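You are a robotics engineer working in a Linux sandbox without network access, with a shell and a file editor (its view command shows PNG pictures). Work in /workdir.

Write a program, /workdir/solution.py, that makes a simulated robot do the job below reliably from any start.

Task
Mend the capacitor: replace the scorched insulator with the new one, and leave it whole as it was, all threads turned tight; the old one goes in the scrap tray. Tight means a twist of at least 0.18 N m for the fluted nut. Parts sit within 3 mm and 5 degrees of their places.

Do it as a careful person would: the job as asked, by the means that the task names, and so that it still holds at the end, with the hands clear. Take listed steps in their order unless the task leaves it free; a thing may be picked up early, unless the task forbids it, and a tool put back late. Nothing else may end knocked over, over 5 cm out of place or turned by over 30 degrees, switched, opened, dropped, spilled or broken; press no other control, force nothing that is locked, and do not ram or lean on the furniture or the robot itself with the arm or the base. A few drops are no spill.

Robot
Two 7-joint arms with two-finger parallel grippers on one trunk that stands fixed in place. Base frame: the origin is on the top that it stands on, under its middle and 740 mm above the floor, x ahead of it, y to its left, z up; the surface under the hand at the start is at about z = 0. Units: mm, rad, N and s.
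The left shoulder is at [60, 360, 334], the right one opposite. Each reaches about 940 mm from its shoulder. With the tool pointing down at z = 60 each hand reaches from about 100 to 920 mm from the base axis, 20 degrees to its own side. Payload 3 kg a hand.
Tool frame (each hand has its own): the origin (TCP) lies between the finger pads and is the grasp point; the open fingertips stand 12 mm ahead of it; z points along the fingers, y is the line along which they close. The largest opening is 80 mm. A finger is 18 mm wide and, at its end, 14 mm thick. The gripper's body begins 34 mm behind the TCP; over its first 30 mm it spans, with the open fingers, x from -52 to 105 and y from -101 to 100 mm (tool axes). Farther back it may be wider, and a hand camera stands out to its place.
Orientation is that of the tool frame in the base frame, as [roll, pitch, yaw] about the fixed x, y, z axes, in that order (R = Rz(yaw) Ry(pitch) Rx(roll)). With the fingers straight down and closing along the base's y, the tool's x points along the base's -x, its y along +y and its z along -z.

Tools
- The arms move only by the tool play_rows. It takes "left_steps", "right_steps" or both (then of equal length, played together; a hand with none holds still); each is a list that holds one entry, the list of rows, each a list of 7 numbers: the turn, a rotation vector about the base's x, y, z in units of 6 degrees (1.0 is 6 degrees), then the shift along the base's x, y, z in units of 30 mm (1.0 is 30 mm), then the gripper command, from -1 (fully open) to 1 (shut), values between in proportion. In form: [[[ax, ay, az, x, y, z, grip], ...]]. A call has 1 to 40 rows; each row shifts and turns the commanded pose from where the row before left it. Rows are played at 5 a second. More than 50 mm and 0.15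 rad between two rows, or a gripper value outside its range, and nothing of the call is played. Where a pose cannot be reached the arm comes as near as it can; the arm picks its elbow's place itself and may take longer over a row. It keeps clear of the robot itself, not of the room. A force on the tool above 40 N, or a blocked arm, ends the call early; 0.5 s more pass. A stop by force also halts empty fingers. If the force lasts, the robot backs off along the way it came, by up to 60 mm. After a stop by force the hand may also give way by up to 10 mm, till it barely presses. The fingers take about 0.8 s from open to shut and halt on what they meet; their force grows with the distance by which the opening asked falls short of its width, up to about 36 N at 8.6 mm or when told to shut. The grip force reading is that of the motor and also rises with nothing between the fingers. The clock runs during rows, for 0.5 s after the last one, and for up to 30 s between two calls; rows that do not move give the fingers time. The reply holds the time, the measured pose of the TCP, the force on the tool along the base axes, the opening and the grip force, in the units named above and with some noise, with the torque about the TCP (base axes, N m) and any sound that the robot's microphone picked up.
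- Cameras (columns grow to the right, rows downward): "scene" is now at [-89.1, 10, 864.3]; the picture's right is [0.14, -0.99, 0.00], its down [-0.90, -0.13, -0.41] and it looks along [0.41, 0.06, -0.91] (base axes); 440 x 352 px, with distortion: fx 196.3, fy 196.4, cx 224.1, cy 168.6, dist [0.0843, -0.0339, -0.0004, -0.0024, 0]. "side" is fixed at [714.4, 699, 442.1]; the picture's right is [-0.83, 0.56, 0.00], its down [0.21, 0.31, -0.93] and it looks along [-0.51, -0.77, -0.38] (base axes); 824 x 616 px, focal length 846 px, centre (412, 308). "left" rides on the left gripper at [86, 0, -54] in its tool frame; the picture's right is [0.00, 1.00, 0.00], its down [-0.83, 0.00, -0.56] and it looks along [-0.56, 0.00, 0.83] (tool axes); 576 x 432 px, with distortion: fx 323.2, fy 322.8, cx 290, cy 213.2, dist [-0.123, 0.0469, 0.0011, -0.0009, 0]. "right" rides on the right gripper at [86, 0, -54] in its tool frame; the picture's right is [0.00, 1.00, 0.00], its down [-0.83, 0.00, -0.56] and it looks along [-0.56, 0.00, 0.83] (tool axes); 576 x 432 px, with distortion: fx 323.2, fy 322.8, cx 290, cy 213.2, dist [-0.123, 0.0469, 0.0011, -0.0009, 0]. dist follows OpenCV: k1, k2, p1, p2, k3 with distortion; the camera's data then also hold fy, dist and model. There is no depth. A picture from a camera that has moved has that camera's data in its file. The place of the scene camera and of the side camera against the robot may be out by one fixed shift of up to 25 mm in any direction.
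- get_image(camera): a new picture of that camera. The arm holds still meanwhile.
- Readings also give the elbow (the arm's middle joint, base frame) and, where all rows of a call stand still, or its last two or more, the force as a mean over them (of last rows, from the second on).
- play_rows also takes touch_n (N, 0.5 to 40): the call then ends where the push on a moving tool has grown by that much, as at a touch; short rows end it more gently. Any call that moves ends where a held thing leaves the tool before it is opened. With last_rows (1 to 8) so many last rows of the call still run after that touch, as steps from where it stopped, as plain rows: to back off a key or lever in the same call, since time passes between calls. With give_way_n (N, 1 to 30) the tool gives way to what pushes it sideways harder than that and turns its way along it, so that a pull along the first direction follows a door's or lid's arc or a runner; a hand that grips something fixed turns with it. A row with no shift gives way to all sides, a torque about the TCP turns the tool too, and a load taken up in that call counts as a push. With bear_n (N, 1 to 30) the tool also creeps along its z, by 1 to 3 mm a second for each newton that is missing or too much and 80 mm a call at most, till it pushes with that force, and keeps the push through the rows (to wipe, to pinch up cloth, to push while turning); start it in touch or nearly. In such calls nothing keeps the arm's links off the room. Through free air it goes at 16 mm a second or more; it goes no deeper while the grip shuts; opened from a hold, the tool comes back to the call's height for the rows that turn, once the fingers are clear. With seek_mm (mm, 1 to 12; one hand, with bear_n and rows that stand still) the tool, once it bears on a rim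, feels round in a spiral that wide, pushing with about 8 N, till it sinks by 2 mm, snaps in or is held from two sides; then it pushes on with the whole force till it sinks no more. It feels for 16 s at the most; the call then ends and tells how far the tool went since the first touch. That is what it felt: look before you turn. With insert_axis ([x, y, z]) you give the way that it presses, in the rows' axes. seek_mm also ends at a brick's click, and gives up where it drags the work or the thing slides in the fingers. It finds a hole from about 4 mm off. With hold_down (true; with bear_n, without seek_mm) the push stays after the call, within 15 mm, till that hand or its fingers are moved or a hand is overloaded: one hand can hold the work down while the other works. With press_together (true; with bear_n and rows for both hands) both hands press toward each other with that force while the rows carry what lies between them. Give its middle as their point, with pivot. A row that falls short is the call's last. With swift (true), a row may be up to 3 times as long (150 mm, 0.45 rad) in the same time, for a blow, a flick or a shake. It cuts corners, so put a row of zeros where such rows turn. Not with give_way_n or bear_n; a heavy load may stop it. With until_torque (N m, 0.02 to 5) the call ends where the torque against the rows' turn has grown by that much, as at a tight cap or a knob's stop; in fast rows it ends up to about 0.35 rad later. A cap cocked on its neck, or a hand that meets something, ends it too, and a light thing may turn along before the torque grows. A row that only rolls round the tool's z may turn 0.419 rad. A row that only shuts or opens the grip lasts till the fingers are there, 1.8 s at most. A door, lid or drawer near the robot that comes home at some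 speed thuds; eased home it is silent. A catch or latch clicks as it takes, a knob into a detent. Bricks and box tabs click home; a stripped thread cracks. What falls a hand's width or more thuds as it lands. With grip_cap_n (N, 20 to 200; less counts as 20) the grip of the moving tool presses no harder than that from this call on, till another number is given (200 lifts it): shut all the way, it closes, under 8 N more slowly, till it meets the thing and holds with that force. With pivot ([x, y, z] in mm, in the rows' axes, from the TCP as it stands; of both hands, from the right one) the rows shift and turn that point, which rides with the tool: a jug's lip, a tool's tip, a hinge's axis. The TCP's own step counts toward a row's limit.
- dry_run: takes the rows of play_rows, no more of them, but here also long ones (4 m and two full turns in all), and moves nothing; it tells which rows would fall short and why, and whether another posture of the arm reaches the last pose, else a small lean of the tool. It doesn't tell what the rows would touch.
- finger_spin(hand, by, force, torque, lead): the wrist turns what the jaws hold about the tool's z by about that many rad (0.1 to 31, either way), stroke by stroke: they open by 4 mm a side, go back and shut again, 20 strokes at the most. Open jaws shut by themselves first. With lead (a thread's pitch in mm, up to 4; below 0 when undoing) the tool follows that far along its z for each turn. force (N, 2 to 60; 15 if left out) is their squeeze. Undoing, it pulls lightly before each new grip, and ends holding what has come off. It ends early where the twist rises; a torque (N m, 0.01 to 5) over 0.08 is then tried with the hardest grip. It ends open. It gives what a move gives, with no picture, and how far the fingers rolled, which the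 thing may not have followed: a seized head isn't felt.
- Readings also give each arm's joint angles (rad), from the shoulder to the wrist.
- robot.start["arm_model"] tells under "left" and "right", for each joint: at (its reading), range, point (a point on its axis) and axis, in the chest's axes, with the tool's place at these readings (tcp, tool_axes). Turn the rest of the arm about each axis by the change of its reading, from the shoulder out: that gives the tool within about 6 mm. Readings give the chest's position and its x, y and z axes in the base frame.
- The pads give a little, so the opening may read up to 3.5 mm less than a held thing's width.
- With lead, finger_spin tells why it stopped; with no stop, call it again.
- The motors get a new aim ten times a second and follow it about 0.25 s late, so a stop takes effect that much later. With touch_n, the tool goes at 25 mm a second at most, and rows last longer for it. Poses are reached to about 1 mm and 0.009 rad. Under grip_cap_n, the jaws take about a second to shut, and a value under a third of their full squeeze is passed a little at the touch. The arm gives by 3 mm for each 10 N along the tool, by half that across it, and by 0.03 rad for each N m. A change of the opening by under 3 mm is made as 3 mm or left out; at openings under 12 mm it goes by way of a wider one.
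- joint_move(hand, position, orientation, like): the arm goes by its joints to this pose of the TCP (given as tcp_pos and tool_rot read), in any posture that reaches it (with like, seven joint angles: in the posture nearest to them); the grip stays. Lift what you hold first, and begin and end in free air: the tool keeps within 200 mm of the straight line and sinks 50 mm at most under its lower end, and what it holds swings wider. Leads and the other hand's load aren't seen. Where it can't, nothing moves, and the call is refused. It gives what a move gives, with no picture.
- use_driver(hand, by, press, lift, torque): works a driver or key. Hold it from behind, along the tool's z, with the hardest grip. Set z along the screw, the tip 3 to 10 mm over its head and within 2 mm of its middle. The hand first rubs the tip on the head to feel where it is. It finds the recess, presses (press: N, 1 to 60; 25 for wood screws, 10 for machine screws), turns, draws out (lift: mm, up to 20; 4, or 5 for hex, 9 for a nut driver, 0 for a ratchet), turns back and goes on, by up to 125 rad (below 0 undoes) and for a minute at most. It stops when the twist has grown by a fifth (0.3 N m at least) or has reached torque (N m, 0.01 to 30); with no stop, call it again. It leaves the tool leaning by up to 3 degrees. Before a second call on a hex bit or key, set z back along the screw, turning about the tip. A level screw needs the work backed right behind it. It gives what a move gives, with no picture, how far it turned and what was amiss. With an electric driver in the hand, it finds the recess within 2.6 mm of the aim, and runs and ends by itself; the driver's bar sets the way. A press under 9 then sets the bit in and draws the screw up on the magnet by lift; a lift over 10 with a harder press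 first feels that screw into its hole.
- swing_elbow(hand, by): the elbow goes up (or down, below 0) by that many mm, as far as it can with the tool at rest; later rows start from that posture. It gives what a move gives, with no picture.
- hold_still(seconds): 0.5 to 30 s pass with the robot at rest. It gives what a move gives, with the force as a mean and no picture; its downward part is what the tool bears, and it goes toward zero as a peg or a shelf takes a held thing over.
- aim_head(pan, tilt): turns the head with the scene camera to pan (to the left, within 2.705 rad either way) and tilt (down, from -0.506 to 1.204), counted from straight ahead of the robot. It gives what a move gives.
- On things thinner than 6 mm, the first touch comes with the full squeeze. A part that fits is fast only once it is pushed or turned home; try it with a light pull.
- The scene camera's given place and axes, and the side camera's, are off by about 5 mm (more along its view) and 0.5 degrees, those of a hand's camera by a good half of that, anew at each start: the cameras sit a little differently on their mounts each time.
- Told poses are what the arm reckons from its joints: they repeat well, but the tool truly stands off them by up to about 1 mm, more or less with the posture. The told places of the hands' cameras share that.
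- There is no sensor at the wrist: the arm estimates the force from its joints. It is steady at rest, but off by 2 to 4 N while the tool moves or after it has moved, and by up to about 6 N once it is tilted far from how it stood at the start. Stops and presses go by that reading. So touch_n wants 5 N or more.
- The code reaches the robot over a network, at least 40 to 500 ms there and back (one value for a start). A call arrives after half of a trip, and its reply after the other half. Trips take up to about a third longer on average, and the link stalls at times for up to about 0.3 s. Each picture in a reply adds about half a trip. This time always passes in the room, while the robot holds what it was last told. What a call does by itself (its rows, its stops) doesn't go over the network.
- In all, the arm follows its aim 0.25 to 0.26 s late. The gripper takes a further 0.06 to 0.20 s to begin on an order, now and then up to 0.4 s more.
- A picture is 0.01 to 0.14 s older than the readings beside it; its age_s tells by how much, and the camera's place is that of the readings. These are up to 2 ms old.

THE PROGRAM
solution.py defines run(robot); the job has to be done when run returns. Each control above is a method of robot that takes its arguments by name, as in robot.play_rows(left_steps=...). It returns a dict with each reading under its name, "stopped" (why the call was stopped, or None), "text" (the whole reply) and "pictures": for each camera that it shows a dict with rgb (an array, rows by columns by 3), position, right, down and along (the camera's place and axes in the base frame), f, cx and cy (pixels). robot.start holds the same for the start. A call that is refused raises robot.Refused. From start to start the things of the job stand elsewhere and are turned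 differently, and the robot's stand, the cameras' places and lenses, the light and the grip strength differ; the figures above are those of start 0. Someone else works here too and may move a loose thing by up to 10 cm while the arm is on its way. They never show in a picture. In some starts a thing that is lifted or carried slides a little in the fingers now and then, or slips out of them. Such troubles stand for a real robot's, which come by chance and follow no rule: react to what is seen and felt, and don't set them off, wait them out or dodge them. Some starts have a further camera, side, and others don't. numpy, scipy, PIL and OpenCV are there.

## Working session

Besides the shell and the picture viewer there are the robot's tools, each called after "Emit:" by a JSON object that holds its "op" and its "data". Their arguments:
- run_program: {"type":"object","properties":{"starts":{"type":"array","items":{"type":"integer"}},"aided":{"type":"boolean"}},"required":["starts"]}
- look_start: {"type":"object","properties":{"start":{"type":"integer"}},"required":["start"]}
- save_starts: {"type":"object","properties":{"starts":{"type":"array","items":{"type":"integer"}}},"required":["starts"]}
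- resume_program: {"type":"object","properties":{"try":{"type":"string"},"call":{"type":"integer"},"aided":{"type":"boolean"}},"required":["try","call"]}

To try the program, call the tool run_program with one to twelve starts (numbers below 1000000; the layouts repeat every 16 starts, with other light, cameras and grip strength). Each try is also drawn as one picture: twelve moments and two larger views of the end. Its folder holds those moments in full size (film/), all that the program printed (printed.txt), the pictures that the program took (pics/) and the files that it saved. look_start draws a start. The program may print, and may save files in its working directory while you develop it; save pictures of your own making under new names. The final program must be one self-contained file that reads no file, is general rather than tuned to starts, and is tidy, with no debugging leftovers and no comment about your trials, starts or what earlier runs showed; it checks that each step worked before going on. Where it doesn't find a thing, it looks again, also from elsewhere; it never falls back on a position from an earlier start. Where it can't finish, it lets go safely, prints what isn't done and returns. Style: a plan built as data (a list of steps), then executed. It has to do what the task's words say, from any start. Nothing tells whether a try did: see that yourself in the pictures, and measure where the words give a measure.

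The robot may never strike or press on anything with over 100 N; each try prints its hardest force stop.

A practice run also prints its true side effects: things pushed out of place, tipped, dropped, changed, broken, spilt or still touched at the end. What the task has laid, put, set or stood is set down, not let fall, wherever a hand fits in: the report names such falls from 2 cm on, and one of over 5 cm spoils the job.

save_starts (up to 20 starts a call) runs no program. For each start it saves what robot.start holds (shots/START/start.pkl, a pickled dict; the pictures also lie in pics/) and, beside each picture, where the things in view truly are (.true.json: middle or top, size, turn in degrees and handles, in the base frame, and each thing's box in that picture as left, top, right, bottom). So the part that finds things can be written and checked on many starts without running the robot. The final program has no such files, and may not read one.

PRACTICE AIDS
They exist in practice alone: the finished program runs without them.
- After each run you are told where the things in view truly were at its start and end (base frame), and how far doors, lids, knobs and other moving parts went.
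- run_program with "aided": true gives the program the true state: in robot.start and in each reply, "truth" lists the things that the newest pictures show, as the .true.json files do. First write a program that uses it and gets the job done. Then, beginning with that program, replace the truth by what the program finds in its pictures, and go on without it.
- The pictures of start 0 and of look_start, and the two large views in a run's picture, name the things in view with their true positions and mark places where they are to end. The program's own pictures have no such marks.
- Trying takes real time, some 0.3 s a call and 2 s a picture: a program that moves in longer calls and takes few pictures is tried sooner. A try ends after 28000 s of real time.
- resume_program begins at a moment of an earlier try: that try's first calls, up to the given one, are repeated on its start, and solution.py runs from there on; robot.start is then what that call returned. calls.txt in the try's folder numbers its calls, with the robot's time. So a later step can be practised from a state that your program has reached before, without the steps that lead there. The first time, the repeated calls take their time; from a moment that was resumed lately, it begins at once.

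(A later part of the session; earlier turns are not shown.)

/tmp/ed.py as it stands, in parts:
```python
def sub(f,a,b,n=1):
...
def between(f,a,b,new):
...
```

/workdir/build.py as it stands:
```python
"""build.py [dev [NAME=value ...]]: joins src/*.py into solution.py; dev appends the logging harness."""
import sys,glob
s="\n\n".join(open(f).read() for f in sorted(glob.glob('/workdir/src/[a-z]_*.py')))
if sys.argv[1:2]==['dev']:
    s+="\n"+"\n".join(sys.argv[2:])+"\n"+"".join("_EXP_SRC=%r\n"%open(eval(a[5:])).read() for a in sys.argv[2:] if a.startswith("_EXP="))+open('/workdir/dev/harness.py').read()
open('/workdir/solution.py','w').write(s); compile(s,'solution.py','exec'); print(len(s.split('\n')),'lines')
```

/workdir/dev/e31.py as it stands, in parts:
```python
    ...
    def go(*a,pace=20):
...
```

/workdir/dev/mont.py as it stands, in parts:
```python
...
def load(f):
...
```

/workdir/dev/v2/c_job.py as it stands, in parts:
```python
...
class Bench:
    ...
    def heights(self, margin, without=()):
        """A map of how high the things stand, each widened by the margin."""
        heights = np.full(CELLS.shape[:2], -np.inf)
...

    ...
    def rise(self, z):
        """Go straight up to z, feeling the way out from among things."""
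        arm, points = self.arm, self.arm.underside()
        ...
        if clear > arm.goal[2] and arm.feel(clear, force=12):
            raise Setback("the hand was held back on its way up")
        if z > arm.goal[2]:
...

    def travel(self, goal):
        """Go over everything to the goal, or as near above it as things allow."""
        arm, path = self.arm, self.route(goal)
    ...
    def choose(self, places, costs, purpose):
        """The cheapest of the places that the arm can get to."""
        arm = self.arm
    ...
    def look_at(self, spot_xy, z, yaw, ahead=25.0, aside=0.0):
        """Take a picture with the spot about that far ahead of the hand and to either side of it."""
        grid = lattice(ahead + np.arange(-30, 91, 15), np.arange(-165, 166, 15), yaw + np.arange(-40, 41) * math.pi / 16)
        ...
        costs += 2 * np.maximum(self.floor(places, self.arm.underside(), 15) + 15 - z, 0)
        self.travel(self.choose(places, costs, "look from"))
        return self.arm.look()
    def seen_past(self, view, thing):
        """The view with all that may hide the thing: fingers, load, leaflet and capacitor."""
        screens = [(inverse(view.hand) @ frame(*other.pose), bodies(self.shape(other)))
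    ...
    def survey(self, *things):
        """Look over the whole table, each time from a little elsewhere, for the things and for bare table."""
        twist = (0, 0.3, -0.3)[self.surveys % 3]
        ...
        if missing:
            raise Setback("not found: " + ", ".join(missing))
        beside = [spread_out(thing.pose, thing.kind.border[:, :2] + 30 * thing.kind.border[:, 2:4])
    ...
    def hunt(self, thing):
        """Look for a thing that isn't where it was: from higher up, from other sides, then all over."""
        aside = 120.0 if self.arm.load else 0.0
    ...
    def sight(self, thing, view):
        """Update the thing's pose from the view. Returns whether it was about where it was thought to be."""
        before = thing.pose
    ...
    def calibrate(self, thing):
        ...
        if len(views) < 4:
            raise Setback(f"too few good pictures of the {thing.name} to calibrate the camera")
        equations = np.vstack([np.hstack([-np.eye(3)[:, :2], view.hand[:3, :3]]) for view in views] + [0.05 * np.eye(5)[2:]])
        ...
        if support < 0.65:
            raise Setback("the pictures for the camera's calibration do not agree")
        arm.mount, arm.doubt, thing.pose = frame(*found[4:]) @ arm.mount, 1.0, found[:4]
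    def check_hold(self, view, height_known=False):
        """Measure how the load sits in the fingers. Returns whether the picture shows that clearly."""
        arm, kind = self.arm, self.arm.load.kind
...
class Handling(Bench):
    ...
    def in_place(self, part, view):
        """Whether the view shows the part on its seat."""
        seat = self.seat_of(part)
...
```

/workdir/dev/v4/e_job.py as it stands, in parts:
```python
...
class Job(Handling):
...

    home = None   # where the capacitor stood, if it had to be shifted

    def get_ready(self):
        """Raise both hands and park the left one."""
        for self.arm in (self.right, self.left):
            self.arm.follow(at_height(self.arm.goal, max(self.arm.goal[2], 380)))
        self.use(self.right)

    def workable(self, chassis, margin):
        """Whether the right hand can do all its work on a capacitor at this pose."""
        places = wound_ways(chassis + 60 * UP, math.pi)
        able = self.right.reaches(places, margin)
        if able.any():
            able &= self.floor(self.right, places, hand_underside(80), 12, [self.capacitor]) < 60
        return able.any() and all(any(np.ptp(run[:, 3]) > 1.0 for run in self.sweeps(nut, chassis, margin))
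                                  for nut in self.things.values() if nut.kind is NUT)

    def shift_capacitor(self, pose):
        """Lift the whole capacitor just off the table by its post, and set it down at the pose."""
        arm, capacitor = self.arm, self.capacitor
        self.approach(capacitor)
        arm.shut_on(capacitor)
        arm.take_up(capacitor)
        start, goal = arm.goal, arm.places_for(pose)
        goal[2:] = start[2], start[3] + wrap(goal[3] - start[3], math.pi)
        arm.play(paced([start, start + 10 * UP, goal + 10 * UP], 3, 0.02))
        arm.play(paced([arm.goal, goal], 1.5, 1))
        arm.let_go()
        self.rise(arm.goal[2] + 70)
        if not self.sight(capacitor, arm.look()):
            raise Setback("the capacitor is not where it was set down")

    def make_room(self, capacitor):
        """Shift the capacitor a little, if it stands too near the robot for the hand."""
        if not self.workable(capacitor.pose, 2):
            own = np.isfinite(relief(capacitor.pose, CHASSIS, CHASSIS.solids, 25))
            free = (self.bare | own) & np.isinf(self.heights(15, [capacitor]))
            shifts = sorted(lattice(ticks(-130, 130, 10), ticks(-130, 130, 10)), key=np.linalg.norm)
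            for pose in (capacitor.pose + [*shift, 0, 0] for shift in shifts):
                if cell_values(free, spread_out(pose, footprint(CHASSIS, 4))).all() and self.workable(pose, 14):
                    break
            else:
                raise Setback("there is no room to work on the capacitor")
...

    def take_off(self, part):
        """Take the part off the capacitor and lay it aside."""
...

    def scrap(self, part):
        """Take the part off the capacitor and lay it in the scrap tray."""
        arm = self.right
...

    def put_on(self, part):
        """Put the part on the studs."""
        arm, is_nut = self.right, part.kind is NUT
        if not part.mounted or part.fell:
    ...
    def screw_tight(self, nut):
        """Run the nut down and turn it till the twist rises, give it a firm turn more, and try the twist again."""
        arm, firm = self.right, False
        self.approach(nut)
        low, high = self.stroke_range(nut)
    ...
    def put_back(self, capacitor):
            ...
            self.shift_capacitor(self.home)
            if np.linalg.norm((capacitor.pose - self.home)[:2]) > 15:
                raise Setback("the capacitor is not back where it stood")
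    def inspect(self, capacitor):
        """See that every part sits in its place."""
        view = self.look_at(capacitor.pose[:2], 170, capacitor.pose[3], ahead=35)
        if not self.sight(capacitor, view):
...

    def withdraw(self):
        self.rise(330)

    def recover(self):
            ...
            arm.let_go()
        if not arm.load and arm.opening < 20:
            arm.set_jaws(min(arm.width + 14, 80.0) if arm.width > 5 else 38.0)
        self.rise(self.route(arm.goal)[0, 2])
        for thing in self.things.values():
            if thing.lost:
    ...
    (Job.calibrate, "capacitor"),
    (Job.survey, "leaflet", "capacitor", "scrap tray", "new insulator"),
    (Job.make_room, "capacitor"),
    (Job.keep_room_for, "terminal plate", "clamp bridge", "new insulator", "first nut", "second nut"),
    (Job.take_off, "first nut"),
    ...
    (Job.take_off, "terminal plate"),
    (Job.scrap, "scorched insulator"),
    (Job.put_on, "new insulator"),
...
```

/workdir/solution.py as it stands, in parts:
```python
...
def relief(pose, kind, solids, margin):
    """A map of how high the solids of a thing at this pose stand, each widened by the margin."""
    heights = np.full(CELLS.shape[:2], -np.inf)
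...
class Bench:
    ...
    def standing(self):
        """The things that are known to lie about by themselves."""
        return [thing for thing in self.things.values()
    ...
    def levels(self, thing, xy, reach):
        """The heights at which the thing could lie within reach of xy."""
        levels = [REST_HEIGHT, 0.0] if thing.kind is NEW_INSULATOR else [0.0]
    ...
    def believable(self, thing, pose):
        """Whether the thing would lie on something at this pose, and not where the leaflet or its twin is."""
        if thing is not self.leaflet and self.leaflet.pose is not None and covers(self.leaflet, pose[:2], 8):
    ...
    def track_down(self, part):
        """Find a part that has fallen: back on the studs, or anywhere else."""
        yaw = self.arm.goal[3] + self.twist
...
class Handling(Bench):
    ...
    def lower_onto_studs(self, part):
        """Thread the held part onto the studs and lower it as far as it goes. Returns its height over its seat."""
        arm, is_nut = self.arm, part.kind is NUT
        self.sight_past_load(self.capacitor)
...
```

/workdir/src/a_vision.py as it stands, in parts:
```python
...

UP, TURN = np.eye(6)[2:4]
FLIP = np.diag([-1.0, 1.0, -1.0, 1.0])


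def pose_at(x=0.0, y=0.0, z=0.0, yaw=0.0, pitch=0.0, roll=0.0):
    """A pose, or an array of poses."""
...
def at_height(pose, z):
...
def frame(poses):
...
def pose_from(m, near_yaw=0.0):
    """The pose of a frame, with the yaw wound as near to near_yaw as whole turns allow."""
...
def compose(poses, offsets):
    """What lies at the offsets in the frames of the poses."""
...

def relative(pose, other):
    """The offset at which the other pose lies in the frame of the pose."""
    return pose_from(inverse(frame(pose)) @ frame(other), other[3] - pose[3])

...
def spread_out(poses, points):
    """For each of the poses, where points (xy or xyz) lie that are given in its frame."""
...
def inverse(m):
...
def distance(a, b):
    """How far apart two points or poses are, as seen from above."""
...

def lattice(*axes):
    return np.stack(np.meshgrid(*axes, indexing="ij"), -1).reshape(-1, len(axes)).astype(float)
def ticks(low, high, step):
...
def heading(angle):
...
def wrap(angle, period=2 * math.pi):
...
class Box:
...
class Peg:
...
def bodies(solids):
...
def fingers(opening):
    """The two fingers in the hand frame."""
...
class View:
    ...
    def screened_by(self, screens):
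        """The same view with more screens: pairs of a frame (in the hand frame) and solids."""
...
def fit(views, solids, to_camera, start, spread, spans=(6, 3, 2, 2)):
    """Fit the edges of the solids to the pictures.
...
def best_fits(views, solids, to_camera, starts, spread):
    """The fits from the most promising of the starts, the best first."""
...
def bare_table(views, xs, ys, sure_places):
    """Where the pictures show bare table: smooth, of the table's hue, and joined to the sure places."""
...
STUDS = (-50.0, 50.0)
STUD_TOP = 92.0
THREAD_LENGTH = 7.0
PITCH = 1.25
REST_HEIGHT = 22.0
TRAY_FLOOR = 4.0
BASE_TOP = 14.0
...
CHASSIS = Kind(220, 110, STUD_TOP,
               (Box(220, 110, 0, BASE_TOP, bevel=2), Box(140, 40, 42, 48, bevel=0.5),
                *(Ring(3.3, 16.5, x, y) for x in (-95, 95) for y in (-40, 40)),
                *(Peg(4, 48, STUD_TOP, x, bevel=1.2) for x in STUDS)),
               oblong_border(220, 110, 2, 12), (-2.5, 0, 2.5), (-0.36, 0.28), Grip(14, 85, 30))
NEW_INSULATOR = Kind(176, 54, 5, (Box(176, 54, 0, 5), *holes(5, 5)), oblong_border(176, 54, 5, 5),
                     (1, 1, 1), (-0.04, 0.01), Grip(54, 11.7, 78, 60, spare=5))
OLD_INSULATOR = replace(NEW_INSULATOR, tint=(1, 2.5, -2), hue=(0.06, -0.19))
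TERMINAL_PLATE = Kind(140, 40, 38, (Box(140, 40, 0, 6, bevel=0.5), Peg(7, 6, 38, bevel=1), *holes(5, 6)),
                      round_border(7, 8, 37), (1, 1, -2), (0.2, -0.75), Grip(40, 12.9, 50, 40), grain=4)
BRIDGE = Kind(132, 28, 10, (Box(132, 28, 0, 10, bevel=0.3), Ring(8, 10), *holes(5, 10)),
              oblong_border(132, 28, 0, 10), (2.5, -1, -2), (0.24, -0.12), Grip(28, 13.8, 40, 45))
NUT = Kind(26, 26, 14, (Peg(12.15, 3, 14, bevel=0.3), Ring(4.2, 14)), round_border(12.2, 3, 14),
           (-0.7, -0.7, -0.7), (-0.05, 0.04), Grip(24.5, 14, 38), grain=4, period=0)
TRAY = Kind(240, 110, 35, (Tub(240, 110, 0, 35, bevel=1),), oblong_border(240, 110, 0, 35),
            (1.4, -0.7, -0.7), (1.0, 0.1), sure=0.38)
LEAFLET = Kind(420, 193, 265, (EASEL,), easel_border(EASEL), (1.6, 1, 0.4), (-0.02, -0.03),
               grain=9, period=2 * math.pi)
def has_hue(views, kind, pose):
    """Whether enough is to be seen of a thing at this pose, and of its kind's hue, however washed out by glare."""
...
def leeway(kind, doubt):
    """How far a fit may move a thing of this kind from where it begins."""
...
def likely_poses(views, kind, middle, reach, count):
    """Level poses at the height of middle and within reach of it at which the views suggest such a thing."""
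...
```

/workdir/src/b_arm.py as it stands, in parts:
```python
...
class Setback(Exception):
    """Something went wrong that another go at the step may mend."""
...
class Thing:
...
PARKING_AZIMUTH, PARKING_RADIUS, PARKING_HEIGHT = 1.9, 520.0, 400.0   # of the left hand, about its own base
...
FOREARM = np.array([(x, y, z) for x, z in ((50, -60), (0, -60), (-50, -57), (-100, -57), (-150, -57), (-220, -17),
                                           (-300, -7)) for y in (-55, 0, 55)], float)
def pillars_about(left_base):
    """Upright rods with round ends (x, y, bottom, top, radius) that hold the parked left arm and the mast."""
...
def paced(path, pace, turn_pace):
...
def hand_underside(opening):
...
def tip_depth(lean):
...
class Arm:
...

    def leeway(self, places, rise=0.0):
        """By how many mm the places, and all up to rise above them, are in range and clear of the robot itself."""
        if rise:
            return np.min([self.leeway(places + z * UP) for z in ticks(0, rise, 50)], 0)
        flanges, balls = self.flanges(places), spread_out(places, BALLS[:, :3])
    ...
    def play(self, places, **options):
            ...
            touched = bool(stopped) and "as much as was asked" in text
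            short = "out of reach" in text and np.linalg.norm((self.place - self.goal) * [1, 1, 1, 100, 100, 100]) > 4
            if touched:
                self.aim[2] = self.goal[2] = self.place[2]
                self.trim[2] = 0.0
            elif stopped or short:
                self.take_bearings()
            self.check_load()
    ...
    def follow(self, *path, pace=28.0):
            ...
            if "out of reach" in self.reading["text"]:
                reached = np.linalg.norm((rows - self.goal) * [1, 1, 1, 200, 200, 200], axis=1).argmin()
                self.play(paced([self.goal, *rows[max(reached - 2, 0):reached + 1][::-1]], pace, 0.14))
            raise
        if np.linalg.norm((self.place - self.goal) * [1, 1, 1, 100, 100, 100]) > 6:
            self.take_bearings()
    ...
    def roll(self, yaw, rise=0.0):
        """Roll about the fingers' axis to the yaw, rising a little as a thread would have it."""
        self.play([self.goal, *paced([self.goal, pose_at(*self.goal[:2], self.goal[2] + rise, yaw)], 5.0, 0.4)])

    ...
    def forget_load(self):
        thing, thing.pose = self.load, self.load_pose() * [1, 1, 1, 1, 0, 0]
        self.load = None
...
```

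```bash
cd /workdir && cat > /tmp/edit_b.py <<'E'
exec(open('/workdir/dev/ed.py').read())
F='b_arm.py'
sub(F,'def leeway(self, places','def clearance(self, places')
sub(F,'self.leeway(places + z * UP)','self.clearance(places + z * UP)')
sub(F,'''            short = "out of reach" in text and np.linalg.norm((self.place - self.goal) * [1, 1, 1, 100, 100, 100]) > 4
''','''            short = "out of reach" in text and mismatch(self.place, self.goal) > 4
''')
sub(F,'''            elif stopped or short:
                self.take_bearings()''','''            elif stopped or "out of reach" in text:
                self.take_bearings()''')
sub(F,'''                reached = np.linalg.norm((rows - self.goal) * [1, 1, 1, 200, 200, 200], axis=1).argmin()
''','''                reached = mismatch(np.array(rows), self.goal).argmin()
''')
sub(F,'''        if np.linalg.norm((self.place - self.goal) * [1, 1, 1, 100, 100, 100]) > 6:''','''        if mismatch(self.place, self.goal) > 6:''')
sub(F,'''        self.play([self.goal, *paced([self.goal, pose_at(*self.goal[:2], self.goal[2] + rise, yaw)], 5.0, 0.4)])''',
'''        start = self.goal * LEVEL
        self.play([start, *paced([start, start + rise * UP + (yaw - start[3]) * TURN], 5.0, 0.4)])''')
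sub(F,'self.load_pose() * [1, 1, 1, 1, 0, 0]','self.load_pose() * LEVEL')
F='a_vision.py'
sub(F,'''UP, TURN = np.eye(6)[2:4]
''','''UP, TURN = np.eye(6)[2:4]
LEVEL = np.array([1, 1, 1, 1, 0, 0])
''')
sub(F,'''def lattice(*axes):''','''def mismatch(a, b):
    """How much two poses differ, with 0.01 rad counting as a millimetre."""
    return np.linalg.norm((a - b) * [1, 1, 1, 100, 100, 100], axis=-1)


def lattice(*axes):''')
E
python3 /tmp/edit_b.py && cat > src/c_bench.py <<'E'
# ---------------------------------------------------------------- the bench

XS, YS = np.arange(-40.0, 800, 4), np.arange(-560.0, 640, 4)
CELLS = lattice(XS, YS).reshape(len(XS), len(YS), 2)
OUTLOOKS = ((400, 60, -0.6), (480, -40, 0.1), (330, -60, 1.5), (250, 220, 1.9))   # spot on the table, hand's yaw
UNKNOWN_HEIGHT = 30   # how high anything may stand that the program doesn't know of


def cell_values(values, points):
    i, j = (np.clip(np.rint((points[..., k] - t[0]) / 4).astype(int), 0, len(t) - 1) for k, t in enumerate((XS, YS)))
    return values[i, j]


def seen_from(pose, xy):
    """Points of the table in the frame of the pose."""
    return (xy[..., :2] - pose[:2]) @ frame(pose * TURN)[:2, :2]


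def gap_to(thing, xy):
    """How far these points of the table lie outside the thing's footprint; below 0 inside it."""
    return (np.abs(seen_from(thing.pose, xy)) - np.array([thing.kind.length, thing.kind.width]) / 2).max(-1)


def relief(pose, kind, solids, margin):
    """A map of how high the solids of a thing at this pose stand, each widened by the margin."""
    heights = np.full(CELLS.shape[:2], -np.inf)
    near = np.abs(CELLS - pose[:2]).max(-1) < 0.6 * kind.length + 2 * margin + 30
    local = seen_from(pose, CELLS[near])
    tops = np.max([solid.heights(local, margin) for solid in bodies(solids)], 0)
    heights[near] = pose[2] + tops + local @ frame(pose)[2, :2]
    return heights


def footprint(kind, margin=0.0):
    return lattice(*(ticks(-size / 2 - margin, size / 2 + margin, 12) for size in (kind.length, kind.width)))


def wound_ways(pose, step):
    """The pose, turned about its own z by all whole steps that the wrist could follow."""
    turns = step * np.arange(-math.ceil(8 / step), math.ceil(8 / step) + 1)
    return compose(pose + (wrap(pose[3]) - pose[3]) * TURN, pose_at(yaw=turns))


class Bench:
    """What is where, how to see it, and how to get about among it. The right arm does all the work."""

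    def __init__(self, robot):
        self.robot = robot
        self.arm, self.idle_arm = Arm(robot, "right"), Arm(robot, "left")
        self.arm.pillars = pillars_about(self.idle_arm.shoulder[:2])
        self.leaflet = Thing("leaflet", LEAFLET)
        self.capacitor = Thing("capacitor", CHASSIS)
        self.tray = Thing("scrap tray", TRAY)
        self.things = {thing.name: thing for thing in (
            self.leaflet, self.capacitor, self.tray,
            Thing("new insulator", NEW_INSULATOR, seat=(0, 48)),
            Thing("scorched insulator", OLD_INSULATOR, seat=(0, 48), mounted=True),
            Thing("terminal plate", TERMINAL_PLATE, seat=(0, 53), mounted=True),
            Thing("clamp bridge", BRIDGE, seat=(0, 59), mounted=True),
            Thing("first nut", NUT, seat=(STUDS[0], 69), mounted=True),
            Thing("second nut", NUT, seat=(STUDS[1], 69), mounted=True))}
        self.bare = None   # a map of the bare table
        self.twist = 0.0   # turns the hand a little for each new go, so that it sees things from elsewhere

    # what is where

    def mounted(self):
        return [thing for thing in self.things.values() if thing.mounted]

    def standing(self):
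        """The things that are known to lie about by themselves."""
        return [thing for thing in self.things.values()
                if thing.pose is not None and not thing.mounted and thing is not self.arm.load]

    def seat_of(self, part, chassis=None):
        return compose(self.capacitor.pose if chassis is None else chassis, pose_at(part.seat[0], 0, part.seat[1]))

    def pose_of(self, thing):
        return self.seat_of(thing) + thing.lift * UP if thing.mounted else thing.pose

    def shape(self, thing):
        solids = list(thing.kind.solids)
        for part in self.mounted() if thing is self.capacitor else ():
            z = part.seat[1] + part.lift
            solids += [replace(solid, x=solid.x + part.seat[0], bottom=solid.bottom + z, top=solid.top + z)
                       for solid in bodies(part.kind.solids)]
        return solids

    def levels(self, thing, xy, reach):
        """The heights at which the thing could lie within reach of xy."""
        levels = [REST_HEIGHT, 0.0] if thing.kind is NEW_INSULATOR else [0.0]
        for other, level in ((self.tray, TRAY_FLOOR), (self.capacitor, BASE_TOP)):
            if thing.seat and other.pose is not None and gap_to(other, xy) < reach:
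                levels.append(level)
        return levels

    def resting_pose(self, thing):
        """The thing's pose at the height of what it lies on, if that is known."""
        pose = self.pose_of(thing)
        level = min(self.levels(thing, pose, 0), key=lambda z: abs(z - pose[2]))
        return at_height(pose, level) if abs(level - pose[2]) < (2.5 if thing.fell else 6 + 2 * self.arm.doubt) else pose

    def heights(self, margin, without=()):
        """A map of how high the things stand, each widened by the margin."""
        heights = np.full(CELLS.shape[:2], -np.inf)
        for thing in self.standing():
            if thing not in without:
                heights = np.maximum(heights, relief(thing.pose, thing.kind, self.shape(thing), margin))
        return heights

    def floor(self, places, points, margin, without=(), ground=-6.0):
        """For each place the height under which these points of the hand, or the forearm, would meet something."""
        points = np.concatenate([spread_out(places, points), spread_out(self.arm.flanges(places), FOREARM)], -2)
        heights = np.maximum(self.heights(margin, without), ground)
        return places[..., 2] + (cell_values(heights, points) - points[..., 2]).max(-1)

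    def safe_level(self, places):
        """For each place the height at which the hand and its load pass well over everything."""
        return self.floor(places, self.arm.underside(), 15, ground=UNKNOWN_HEIGHT) + 15

    def awkwardness(self, places, points, without=(), rise=100.0):
        """A cost for how near the hand comes to the robot and to things at these places; infinite where it can't go."""
        clearance = self.arm.clearance(places, rise)
        costs = np.where(clearance > 3, 1.5 * np.maximum(25 - clearance, 0), np.inf)
        for margin, cost in ((3, np.inf), (8, 60), (16, 20)):
            able = np.flatnonzero(np.isfinite(costs))
            costs[able[self.floor(places[able], points, margin, without) > places[able, 2] + 1.5]] += cost
        return costs

    # getting about

    def route(self, goal, *then):
        """A path over everything to above the goal that the arm can follow, and on to the places then; or None."""
        arm, ways = self.arm, self.arm.ways_to(goal)
        levels, apart = self.safe_level(ways), distance(ways[:, :, None], ways[:, None])
        ways[..., 2] = np.maximum(ways[..., 2], (levels[:, None] - np.maximum(apart - 100, 0)).max(-1))
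        end = at_height(goal, max(goal[2], levels[0, -1]))
        ways = np.array([[(arm.goal + way[0]) / 2, *way, end] for way in ways])
        costs = ways[..., 2].mean(1) + 2 * np.arange(len(ways)) + np.maximum(8 - arm.clearance(ways), 0).sum(1)
        for way in ways[[*costs.argsort()[:3], -1]]:
            trial = [way[0], *way[1:-2:2], *way[-2:], *then]
            if arm.rows_in_reach(trial) == len(trial):
                return way[1:]
        return None

    def rise(self, z):
        """Go straight up to z, feeling the way out from among things."""
        arm = self.arm
        clear = min(z, self.floor(arm.goal, arm.underside(), 3, ground=17) + 3)
        if clear > arm.goal[2] + 1 and arm.feel(clear, force=12) and arm.feel(clear, pace=2, force=12):
            raise Setback("the hand was held back on its way up")
        if z > arm.goal[2] + 1:
            arm.follow(at_height(arm.goal, z), pace=20)

    def come_clear(self):
        self.rise(self.safe_level(self.arm.goal))

    def travel(self, goal):
        """Go over everything to the goal, or as near above it as things allow."""
        arm, path = self.arm, self.route(goal)
        if path is None:
            raise Setback("the hand has no way past the rest of the robot")
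        self.rise(path[0, 2])
        arm.follow(*path)
        if arm.goal[2] > self.floor(arm.goal, arm.underside(), 30, ground=0) + 35:
            arm.straighten()

    def choose(self, places, costs, purpose):
        """The cheapest of the places that the arm can get to."""
        costs = costs + 4 * np.abs(places[:, 3] - self.arm.goal[3])
        for _ in range(6):
            if not np.isfinite(costs).any():
                break
            best = places[costs.argmin()]
            if self.route(best + 30 * UP, best) is not None:
                return best
            costs[mismatch(places, best) < 22] = np.inf
        raise Setback(f"the hand has no way to {purpose}")

    # seeing

    def look_at(self, spot, z, yaw, ahead=25.0, aside=0.0):
        """Take a picture with the spot about that far ahead of the hand and to either side of it."""
        arm = self.arm
        x, y, yaws = lattice(ahead + np.arange(-30, 121, 15), np.arange(-165, 166, 15),
                             yaw + np.arange(-40, 41) * math.pi / 16).T
        places = compose(pose_at(*spot[:2], z, yaws), pose_at(-x, -y))
        costs = (np.abs(x - ahead) + 1.5 * np.abs(np.abs(y) - aside) + 70 * np.abs(wrap(yaws - yaw))
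                 + 0.05 * distance(places, arm.goal) + np.where(arm.clearance(places) > 12, 0, np.inf))
        places, costs = places[costs.argsort()[:4000]], np.sort(costs)[:4000]
        self.travel(self.choose(places, costs + 3 * np.maximum(self.safe_level(places) - z, 0), "look from"))
        return arm.look()

    def hidden_by(self, view, things):
        """The view with these things in the way."""
        return view.screened_by([(inverse(view.hand) @ frame(self.pose_of(thing)), bodies(self.shape(thing)))
                                 for thing in things])

    def seen_past(self, view, thing):
        """The view with all that may hide the thing: fingers, load, leaflet and capacitor."""
        if self.arm.load:
            view = view.screened_by([(frame(self.arm.hold), bodies(self.arm.load.kind.solids))])
        return self.hidden_by(view, [other for other in (self.leaflet, self.capacitor)
                                     if other is not thing and other in self.standing()])

    def believable(self, thing, pose):
        """Whether the thing would lie on something at this pose, and not where the leaflet or its twin is."""
        if thing is not self.leaflet and self.leaflet.pose is not None and gap_to(self.leaflet, pose) < 8:
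            return False
        twins = [self.pose_of(other) for other in self.standing() + self.mounted()
                 if other is not thing and other.kind.solids == thing.kind.solids and self.capacitor.pose is not None]
        borne = np.abs(np.subtract(self.levels(thing, pose, 0), pose[2])).min() < 6 + 2 * self.arm.doubt
        return (borne or thing.fell) and all(mismatch(pose * [1, 1, 1, 0, 0, 0], twin * [1, 1, 1, 0, 0, 0]) > 12
                                             for twin in twins)

    def candidates(self, thing, views, reach):
        """Fits (support, pose) of the thing in the views: where it was, else round about there."""
        last, kind, solids, spread = thing.pose, thing.kind, self.shape(thing), leeway(thing.kind, self.arm.doubt)
        starts = []
        if last is not None and not thing.lost:
            support, pose = fit(views, solids, on_table, last, spread)
            if support > kind.sure + 0.1:
                yield support, pose
            starts = [last + pose_at(*shift) for shift in kind.grain * lattice((-1, 0, 1), (-1, 0, 1))]
        middle = last * LEVEL if last is not None and reach < 300 else pose_at(350, 50, 0, -math.pi / 2)
        for level in self.levels(thing, middle, reach):
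            starts += [pose for pose in likely_poses(views, kind, at_height(middle, level), reach, 6)
                       if self.believable(thing, pose) and has_hue(views, kind, pose)]
        yield from best_fits(views, solids, on_table, starts, spread)

    def recognise(self, thing, views, reach=130.0):
        """Look for the thing in the views, within reach of where it was last. Returns whether it was found."""
        kind, last, views = thing.kind, thing.pose, [self.seen_past(view, thing) for view in views]
        for support, pose in self.candidates(thing, views, reach):
            as_known = last is not None and not thing.lost and distance(pose, last) < 15
            if (support > kind.sure * (0.6 if self.arm.doubt > 2 and len(views) > 1 else 1.0)
                    and self.believable(thing, pose) and (as_known or has_hue(views, kind, pose))):
                if last is not None and kind.period:
                    pose = compose(pose, kind.period * round((last[3] - pose[3]) / kind.period) * TURN)
                thing.pose, thing.lost = pose, False
                if thing is self.capacitor and self.arm.doubt < 2:
                    self.pinpoint_studs(views)
                return True
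        return False

    def pinpoint_studs(self, views):
        """Refine the capacitor's pose from its chassis alone, as the parts have some play on the studs."""
        views = [self.hidden_by(view, self.mounted()) for view in views]
        support, pose = fit(views, CHASSIS.solids, on_table, self.capacitor.pose, pose_at(1, 1, 0.5, 0.01), (3, 2, 2))
        if support > 0.45:
            self.capacitor.pose = pose

    def survey(self, *things):
        """Look over the whole table, each time from a little elsewhere, for the things and for bare table."""
        outlooks = sorted(OUTLOOKS, key=lambda outlook: outlook[2], reverse=bool(self.arm.goal[3] > 0.8))
        views = [self.look_at((x, y), 400, yaw + self.twist, ahead=110) for x, y, yaw in outlooks]
        missing = [thing.name for thing in things if not self.recognise(thing, views, reach=420)]
        if missing:
            raise Setback("not found: " + ", ".join(missing))
        beside = [spread_out(thing.pose, thing.kind.border[:, :2] + 30 * thing.kind.border[:, 2:4])
                  for thing in self.standing() if thing is not self.leaflet]
        borne = np.vstack([spread_out(thing.pose, footprint(thing.kind, 40)) for thing in self.standing()]
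                          + [self.idle_arm.shoulder[:2] + 60, self.arm.shoulder[:2] - 60])
        amid = ((CELLS > borne.min(0)) & (CELLS < borne.max(0))).all(-1)
        self.bare = amid & bare_table([self.seen_past(view, None) for view in views], XS, YS, np.vstack(beside))

    def hunt(self, thing):
        """Look for a thing that isn't where it was: from higher up, from other sides, then all over."""
        aside, yaw = 120.0 if self.arm.load else 0.0, self.arm.goal[3] + self.twist
        for turn in (0.0, 2.1, -2.1):
            if self.recognise(thing, [self.look_at(thing.pose, 260, yaw + turn, ahead=50, aside=aside)], reach=200):
                return
        self.survey(thing)

    def track_down(self, part):
        """Find a part that has fallen: back on the studs, or anywhere else."""
        yaw = self.arm.goal[3] + self.twist
        views = [self.look_at(part.pose, 220, yaw + turn, ahead=45) for turn in (0.0, 2.1, -2.1)]
        if distance(part.pose, self.capacitor.pose) < 150 and self.recognise(self.capacitor, views):
            seat, past = self.seat_of(part), [self.seen_past(view, part) for view in views]
            starts = [seat + lift * UP for lift in ((0, 4, 8, 12) if part.kind is NUT else (0,))]
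            support, pose = best_fits(past, part.kind.solids, on_table, starts, pose_at(1, 1, 2, 0.01))[0]
            if support > part.kind.sure and distance(pose, seat) < 3 and has_hue(past, part.kind, pose):
                part.mounted, part.lost, part.lift = True, False, max(pose[2] - seat[2], 0.0) * (part.kind is NUT)
                return
        if not self.recognise(part, views, reach=170):
            self.survey(part)

    def sight(self, thing, view):
        """Update the thing's pose from the view. Returns whether it was about where it was thought to be."""
        before = thing.pose
        if not self.recognise(thing, [view]):
            self.hunt(thing)
            return False
        return mismatch(at_height(thing.pose, before[2]), before) < 22

    def calibrate(self, thing):
        """Find how the hand's camera truly sits, from pictures of one thing from all sides."""
        arm, views, poses, first_yaw = self.arm, [], [], self.arm.goal[3] + self.twist
        for z, turn in ((260, 0.0), (180, 1.5), (150, 3.0), (180, -1.5), (140, 0.0)):
            view = self.look_at(thing.pose, z, first_yaw + turn, ahead=35)
            if self.sight(thing, view):
                views.append(self.seen_past(view, thing))
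                poses.append(thing.pose)
            elif poses and distance(thing.pose, poses[-1]) > 25:
                views, poses = [], []
        if len(views) < 4:
            raise Setback(f"too few good pictures of the {thing.name} to calibrate the camera")
        equations = [np.hstack([-np.eye(3)[:, :2], view.hand[:3, :3]]) for view in views] + [0.05 * np.eye(5)[2:]]
        sides = [-pose[:3] for pose in poses] + [np.zeros(3)]
        x, y, *shift = np.linalg.lstsq(np.vstack(equations), np.concatenate(sides), rcond=None)[0]
        support, found = fit(views, self.shape(thing),
                             lambda p, view: inverse(view.hand @ frame(p[6:]) @ arm.mount) @ frame(p[:6]),
                             np.append(pose_at(x, y, 0, poses[-1][3]), pose_at(*shift)),
                             np.append(pose_at(3, 3, 0, 0.03), pose_at(3, 3, 3, 0.006, 0.006, 0.006)), (6, 4, 3, 2, 2))
        if support < 0.65:
            raise Setback("the pictures for the camera's calibration do not agree")
        arm.mount, arm.doubt, thing.pose = frame(found[6:]) @ arm.mount, 1.0, found[:6]

    def check_hold(self, view):
        """Measure how the load sits in the fingers. Returns whether the picture shows that clearly."""
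        arm, kind = self.arm, self.arm.load.kind
        spread = pose_at(3, 0.7, 2, 0.02, 0.04) if kind.period else pose_at(0.1, 0.7, 3, 0, 0.01)
        support, hold = fit([view], kind.solids, in_hand, arm.hold, spread)
        if support < 0.7:
            slides = (lattice(ticks(-18, 18, 3), (-6, -3, 0, 3), (-0.2, -0.1, -0.05, 0, 0.05, 0.1, 0.2)) if kind.period
                      else lattice(ticks(-4, 4, 2), ticks(-8, 4, 2), [0]))
            starts = [arm.hold + pose_at(x, 0, z, 0, pitch) for x, z, pitch in slides]
            support, hold = max((support, hold), best_fits([view], kind.solids, in_hand, starts, spread)[0],
                                key=lambda found: found[0])
        if support > kind.sure:
            arm.hold = hold
        return support > kind.sure

    def in_place(self, part, view):
        """Whether the view shows the part on its seat."""
        seat = self.seat_of(part)
        view = self.hidden_by(view, [other for other in self.mounted() if other.seat[1] > part.seat[1]])
        support, pose = fit([view], part.kind.solids, on_table, seat, pose_at(1, 1, 0.03, 0.01 * bool(part.kind.period)))
        return support > 0.4 and mismatch(pose, seat) < 3.2
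E
cat > src/d_handling.py <<'E'
# ---------------------------------------------------------------- handling

LEANS = (0.0, -0.2, 0.25, 0.5)   # how the hand may lean about the line along which its jaws close


class Handling(Bench):
    """Picking parts up, setting them down and turning nuts."""

    # picking up

    def grasps(self, thing):
        """The places at which the hand could take the thing, and how awkward each is."""
        grip, pose = thing.kind.grip, self.resting_pose(thing)
        free = thing.seat and not thing.mounted
        slide, lean = lattice(ticks(-grip.play, grip.play, 5), LEANS if free else [0]).T
        height = grip.height - grip.spare * (pose[2] > BASE_TOP and not thing.fell) + tip_depth(lean) - tip_depth(0)
        ways = wound_ways(pose, math.pi if grip.play else 0.05)
        places = compose(ways[:, None], pose_at(slide, 0, height, 0, lean)).reshape(-1, 6)
        costs = np.tile(3 * np.abs(slide) + 60 * (lean != 0) + 200 * np.abs(lean), len(ways))
        own = (thing, self.capacitor) if thing.mounted else (thing,)
        return places, costs + self.awkwardness(places, hand_underside(grip.opening), own)

    def home_in(self, thing, grasp):
        """Come down over the grasp, correcting it from pictures. Returns it, or None if the thing has moved."""
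        arm, offset = self.arm, relative(self.resting_pose(thing), grasp)
        self.come_clear()
        arm.set_jaws(thing.kind.grip.opening)
        self.travel(grasp + 95 * UP)
        for above in (95, 40):
            if arm.goal[2] > grasp[2] + above + 1:
                arm.follow(at_height(grasp, arm.goal[2]))
                if arm.feel(grasp[2] + above) and arm.feel(grasp[2] + above, pace=2):
                    raise Setback(f"the hand met something above the {thing.name}")
            if not self.sight(self.capacitor if thing.mounted else thing, arm.look()):
                return None
            grasp = compose(self.resting_pose(thing), offset)
        return grasp

    def approach(self, thing, grasps=None):
        """Bring the open fingers round the thing."""
        arm, grasps = self.arm, grasps or self.grasps
        for _ in range(5):
            if not np.isfinite(grasps(thing)[1]).any():
                self.hunt(self.capacitor if thing.mounted else thing)
            grasp = self.home_in(thing, self.choose(*grasps(thing), f"grip the {thing.name}"))
            if grasp is not None:
                arm.settle(grasp + 40 * UP)
                arm.feel(grasp[2] + 6)
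                for _ in range(2):
                    if not arm.feel(grasp[2], pace=2) or arm.goal[2] < grasp[2] + 2:
                        return
                raise Setback(f"the fingers met something on their way round the {thing.name}")
        raise Setback(f"the {thing.name} was not where the pictures had shown it")

    def pick(self, part):
        self.approach(part)
        self.arm.shut_on(part)
        self.lift_off(part)

    def lift_off(self, part):
        """Lift the gripped part clear of the studs or of what it lay on."""
        arm, was_mounted, low = self.arm, part.mounted, self.arm.goal[2]
        part.pose = self.resting_pose(part)
        arm.take_up(part)
        clear = low + (self.capacitor.pose[2] + STUD_TOP + 10 - part.pose[2] if was_mounted else 25)
        if arm.feel(clear, pace=4, force=12):
            arm.feel(arm.goal[2] - 3, pace=2)
            if arm.feel(clear, pace=2, force=14):
                arm.feel(low, pace=2)
                arm.let_go()
                part.mounted = was_mounted
                raise Setback(f"the {part.name} would not come away")
        part.lift = 0.0

    def sits_well(self):
        """Whether the load is held level and by its middle."""
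        clear = self.check_hold(self.arm.look())
        x, _, z, _, pitch, _ = self.arm.hold
        return clear and abs(x) < (18 if self.arm.load.kind.period else 4) and abs(pitch) < 0.07 and -19.5 < z < -3

    def fetch(self, part):
        """Get the part into the hand, level and by its middle, if need be by way of the table."""
        for _ in range(4):
            if not self.arm.load:
                self.pick(part)
            if self.sits_well():
                return
            self.lay_aside(part)
        raise Setback(f"the {part.name} would not sit well in the fingers")

    # setting down

    def berths(self, part):
        """The poses on bare table at which the hand can lay and take the part, and how awkward each is."""
        def jaws(kind):
            return Box(22, kind.grip.opening + 28, 0, 1)

        kind, free = part.kind, self.bare & np.isinf(self.heights(6, [part]))
        for other in self.things.values():
            if other is not part and other.berth is not None:
                free &= np.isinf(relief(other.berth, other.kind, [*other.kind.solids, jaws(other.kind)], 4))
        room = cv2.distanceTransform(free.astype(np.uint8), cv2.DIST_L2, 5) * 4
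        x, y = CELLS[::3, ::3][room[::3, ::3] > kind.width / 2 + 6].T
        poses = pose_at(x, y, 0, self.arm.azimuth(pose_at(x, y)) + np.arange(-3, 13)[:, None] * math.pi / 8).reshape(-1, 6)
        needed = np.vstack([footprint(kind), lattice((-11, 11), np.array([-0.5, 0.5]) * jaws(kind).width)])
        elbow_room = cell_values(room, spread_out(poses, needed)).min(-1)
        poses, elbow_room = poses[elbow_room > 5], elbow_room[elbow_room > 5]
        clearance = self.arm.clearance(poses + kind.grip.height * UP, rise=110)
        costs = (0.15 * distance(poses, self.capacitor.pose) + 3 * np.abs(poses[:, 3] - self.capacitor.pose[3])
                 + 2 * np.maximum(24 - elbow_room, 0) + 0.6 * np.maximum(80 - clearance, 0)
                 + 0.6 * np.maximum(150 - gap_to(self.leaflet, poses), 0))
        poses, costs = poses[costs.argsort()[:1500]], np.sort(costs)[:1500]
        return poses, costs + self.awkwardness(poses + kind.grip.height * UP, hand_underside(kind.grip.opening), [part])

    def set_down(self, place, gap=14.0):
        """Lower the load at the place till it touches, and let go. Returns False if it met something else."""
        arm, part, level = self.arm, self.arm.load, compose(place, self.arm.hold)[2]
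        self.travel(place + 30 * UP)
        if not -6 < arm.touch_down(max(place[2], level + tip_depth(place[4]))) < 5:
            return False
        arm.let_go(gap)
        part.pose[2] = level
        self.rise(arm.goal[2] + 40)
        return True

    def lay_aside(self, part):
        """Set the held part down on bare table, where the hand can take it again."""
        arm = self.arm
        for _ in range(4):
            poses, costs = self.berths(part)
            places = arm.places_for(poses + math.pi * round(arm.hold[3] / math.pi) * TURN)
            place = self.choose(places, costs + self.awkwardness(places, arm.underside()), f"lay the {part.name} aside")
            if self.set_down(place):
                part.berth = part.pose
                return
            self.bare &= distance(CELLS, place) > part.kind.length / 2 + 30
        raise Setback(f"the {part.name} met something wherever it was to be laid")

    def sight_past_load(self, thing):
        """Look at the thing from beside it, so that the load doesn't hide it."""
        arm = self.arm
        for _ in range(4):
            ways = arm.places_for(wound_ways(thing.pose, math.pi))
            yaw = ways[(np.abs(ways[:, 3] - arm.goal[3]) + 10 * (arm.clearance(ways) < 3)).argmin(), 3]
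            if self.sight(thing, self.look_at(thing.pose, 150, yaw, aside=105)):
                return
        raise Setback(f"the {thing.name} was not where the pictures had shown it")

    def lower_onto_studs(self, part):
        """Thread the held part onto the studs and lower it as far as it goes. Returns its height over its seat."""
        arm, is_nut = self.arm, part.kind is NUT
        self.sight_past_load(self.capacitor)
        seats = wound_ways(self.seat_of(part), 0.05 if is_nut else math.pi)
        places = arm.places_for(seats)
        costs = 12 * np.abs(wrap(seats[:, 3] - self.capacitor.pose[3])) * (not is_nut)
        costs += self.awkwardness(places, arm.underside(), [self.capacitor], rise=60)
        turn = compose(self.choose(places, costs, f"put the {part.name} on"), arm.hold)[3] - self.capacitor.pose[3]

        def over_seat(height):
            return arm.places_for(self.seat_of(part) + height * UP + turn * TURN)

        studs = STUD_TOP - part.seat[1]
        self.travel(over_seat(studs + 15))
        view = arm.look()
        if not self.check_hold(view):
            raise Setback(f"the {part.name} has shifted in the fingers")
        if is_nut and not self.sight(self.capacitor, view):
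            raise Setback("the capacitor has moved")
        arm.settle(over_seat(studs + 7))
        if arm.feel(over_seat(studs - 8)[2], pace=1.5, force=6.5):
            arm.seek()
        if arm.place[2] > over_seat(studs - 5)[2]:
            raise Setback(f"the {part.name} did not find the studs")
        height = THREAD_LENGTH + 1 if is_nut else 0.0
        return height + arm.touch_down(over_seat(height)[2])

    # nuts

    def sweeps(self, nut, chassis=None, margin=0.0):
        """The unbroken runs of places through which the hand can roll on the nut."""
        places = wound_ways(self.seat_of(nut, chassis) + NUT.grip.height * UP, 0.05)
        able = self.arm.clearance(places, rise=10) > margin
        able &= self.floor(places, hand_underside(NUT.grip.opening), 10, [self.capacitor]) < places[:, 2]
        return [places[first:last] for first, last in np.flatnonzero(np.diff([0, *able, 0])).reshape(-1, 2)]

    def turning_grasps(self, nut):
        """Like the grasps, but the more awkward the less the hand can roll from there."""
        places, costs = self.grasps(nut)
        span = np.zeros(len(places))
        for run in self.sweeps(nut):
            span[(places[:, 3] > run[0, 3] - 0.01) & (places[:, 3] < run[-1, 3] + 0.01)] = np.ptp(run[:, 3])
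        return places, costs + 100 / (span + 0.1)

    def stroke_range(self, nut):
        """With the fingers round the nut: the least and the most yaw that the hand can roll to."""
        arm, ends = self.arm, []
        run = min(self.sweeps(nut), key=lambda run: np.abs(run[:, 3] - arm.goal[3]).min(), default=[arm.goal])
        for end in (run[0][3], run[-1][3]):
            way = np.linspace(arm.goal, pose_at(*arm.goal[:3], end), 38)
            ends.append(way[max(arm.rows_in_reach(way) - 1, 0), 3])
        low, high = ends[0] + 0.1, ends[1] - 0.1
        if high - low < 0.4:
            raise Setback(f"the hand has no room to turn the {nut.name}")
        return low, min(high, low + 4.4)

    def measure_lift(self, nut):
        """With the open fingers round the nut: see how far above its seat it stands."""
        view, capacitor = self.arm.look(), self.capacitor
        support, pose = fit([view], self.shape(capacitor), on_table, capacitor.pose, pose_at(2, 2, 0.5, 0.02))
        if support < 0.35 or distance(pose, capacitor.pose) > 5:
            raise Setback("the capacitor has moved")
        capacitor.pose = pose
        self.pinpoint_studs([view])
        seat = self.seat_of(nut)
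        view = view.screened_by([(inverse(view.hand) @ frame(seat), [Peg(2.9, 0, STUD_TOP - nut.seat[1])])])
        starts = [seat + lift * UP for lift in (nut.lift, 0, 2, 4, 6, 8)]
        support, pose = best_fits([view], NUT.solids, on_table, starts, pose_at(0.05, 0.05, 2))[0]
        if support < 0.35:
            raise Setback(f"the {nut.name} is not to be seen between the fingers")
        nut.lift = float(np.clip(pose[2] - seat[2], 0, THREAD_LENGTH + 1))

    def reach_round(self, nut, yaw):
        """Roll the open fingers about the nut to the yaw, and centre them on it."""
        self.arm.roll(yaw)
        self.arm.settle(pose_at(*self.pose_of(nut)[:3], yaw) + NUT.grip.height * UP, within=0.8)

    def stroke(self, nut, start, end, press=0.0):
        """Grip the nut at the yaw start and turn it to end, following its thread."""
        arm = self.arm
        self.reach_round(nut, start)
        arm.shut_on(nut)
        lift = float(np.clip(nut.lift + (end - start) * PITCH / (2 * math.pi), 0, THREAD_LENGTH + 0.5))
        if press:
            arm.play([arm.goal - press * UP])
        arm.roll(end, np.clip(lift - nut.lift, -0.2 * abs(end - start), 0.2 * abs(end - start)))
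        nut.lift = lift

    def unscrew(self, nut):
        """Turn the nut off its stud and lift it away."""
        arm = self.arm
        self.approach(nut, self.turning_grasps)
        low, high = self.stroke_range(nut)
        self.measure_lift(nut)
        unseen = 0.0
        for _ in range(math.ceil(20 * math.pi / (high - low))):
            self.stroke(nut, low, high)
            if nut.lift > THREAD_LENGTH - 1:
                place, z = arm.goal, arm.place[2]
                if not arm.feel(place[2] + 6, pace=1, force=6.5) and arm.place[2] > z + 4:
                    nut.lift += arm.place[2] - z
                    return self.lift_off(nut)
                arm.play(paced([arm.goal, place], 2, 1))
            arm.set_jaws(NUT.grip.opening - 2)
            unseen += high - low
            if unseen > 8:
                unseen = 0.0
                self.measure_lift(nut)
        raise Setback(f"the {nut.name} did not come off its stud")

    def run_down(self, nut, low, high):
        """With the fingers round the nut: turn it down its thread till it is nearly home."""
        for _ in range(12):
            self.measure_lift(nut)
            if nut.lift < 0.8:
                return
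            turn = min((nut.lift - 0.4) / PITCH * 2 * math.pi, 2 * 4.4)
            strokes = math.ceil(turn / (high - low) - 0.01)
            for _ in range(strokes):
                self.stroke(nut, high, high - turn / strokes, press=1.0 if nut.lift > THREAD_LENGTH - 1.5 else 0.0)
                self.arm.set_jaws(NUT.grip.opening - 2)
        raise Setback(f"the {nut.name} did not run down its thread")
E
cat > /tmp/edit_e.py <<'E'
exec(open('/workdir/dev/ed.py').read())
F='e_job.py'
between(F,'    def get_ready(self):','    def take_off(self','''    def get_ready(self):
        """Raise both hands and park the left one."""
        for arm in (self.arm, self.idle_arm):
            arm.follow(at_height(arm.goal * LEVEL, max(arm.goal[2], 380)))
        spot = arm.shoulder[:2] + PARKING_RADIUS * heading(PARKING_AZIMUTH)
        arm.follow(*arm.curve(arm.goal, pose_at(*spot, PARKING_HEIGHT, PARKING_AZIMUTH)))

    def elbow_room(self, chassis):
        """How far the hand could roll on either nut of a capacitor at this pose, if it can handle the plates there."""
        costs = self.awkwardness(wound_ways(chassis + 60 * UP, math.pi), hand_underside(80), [self.capacitor])
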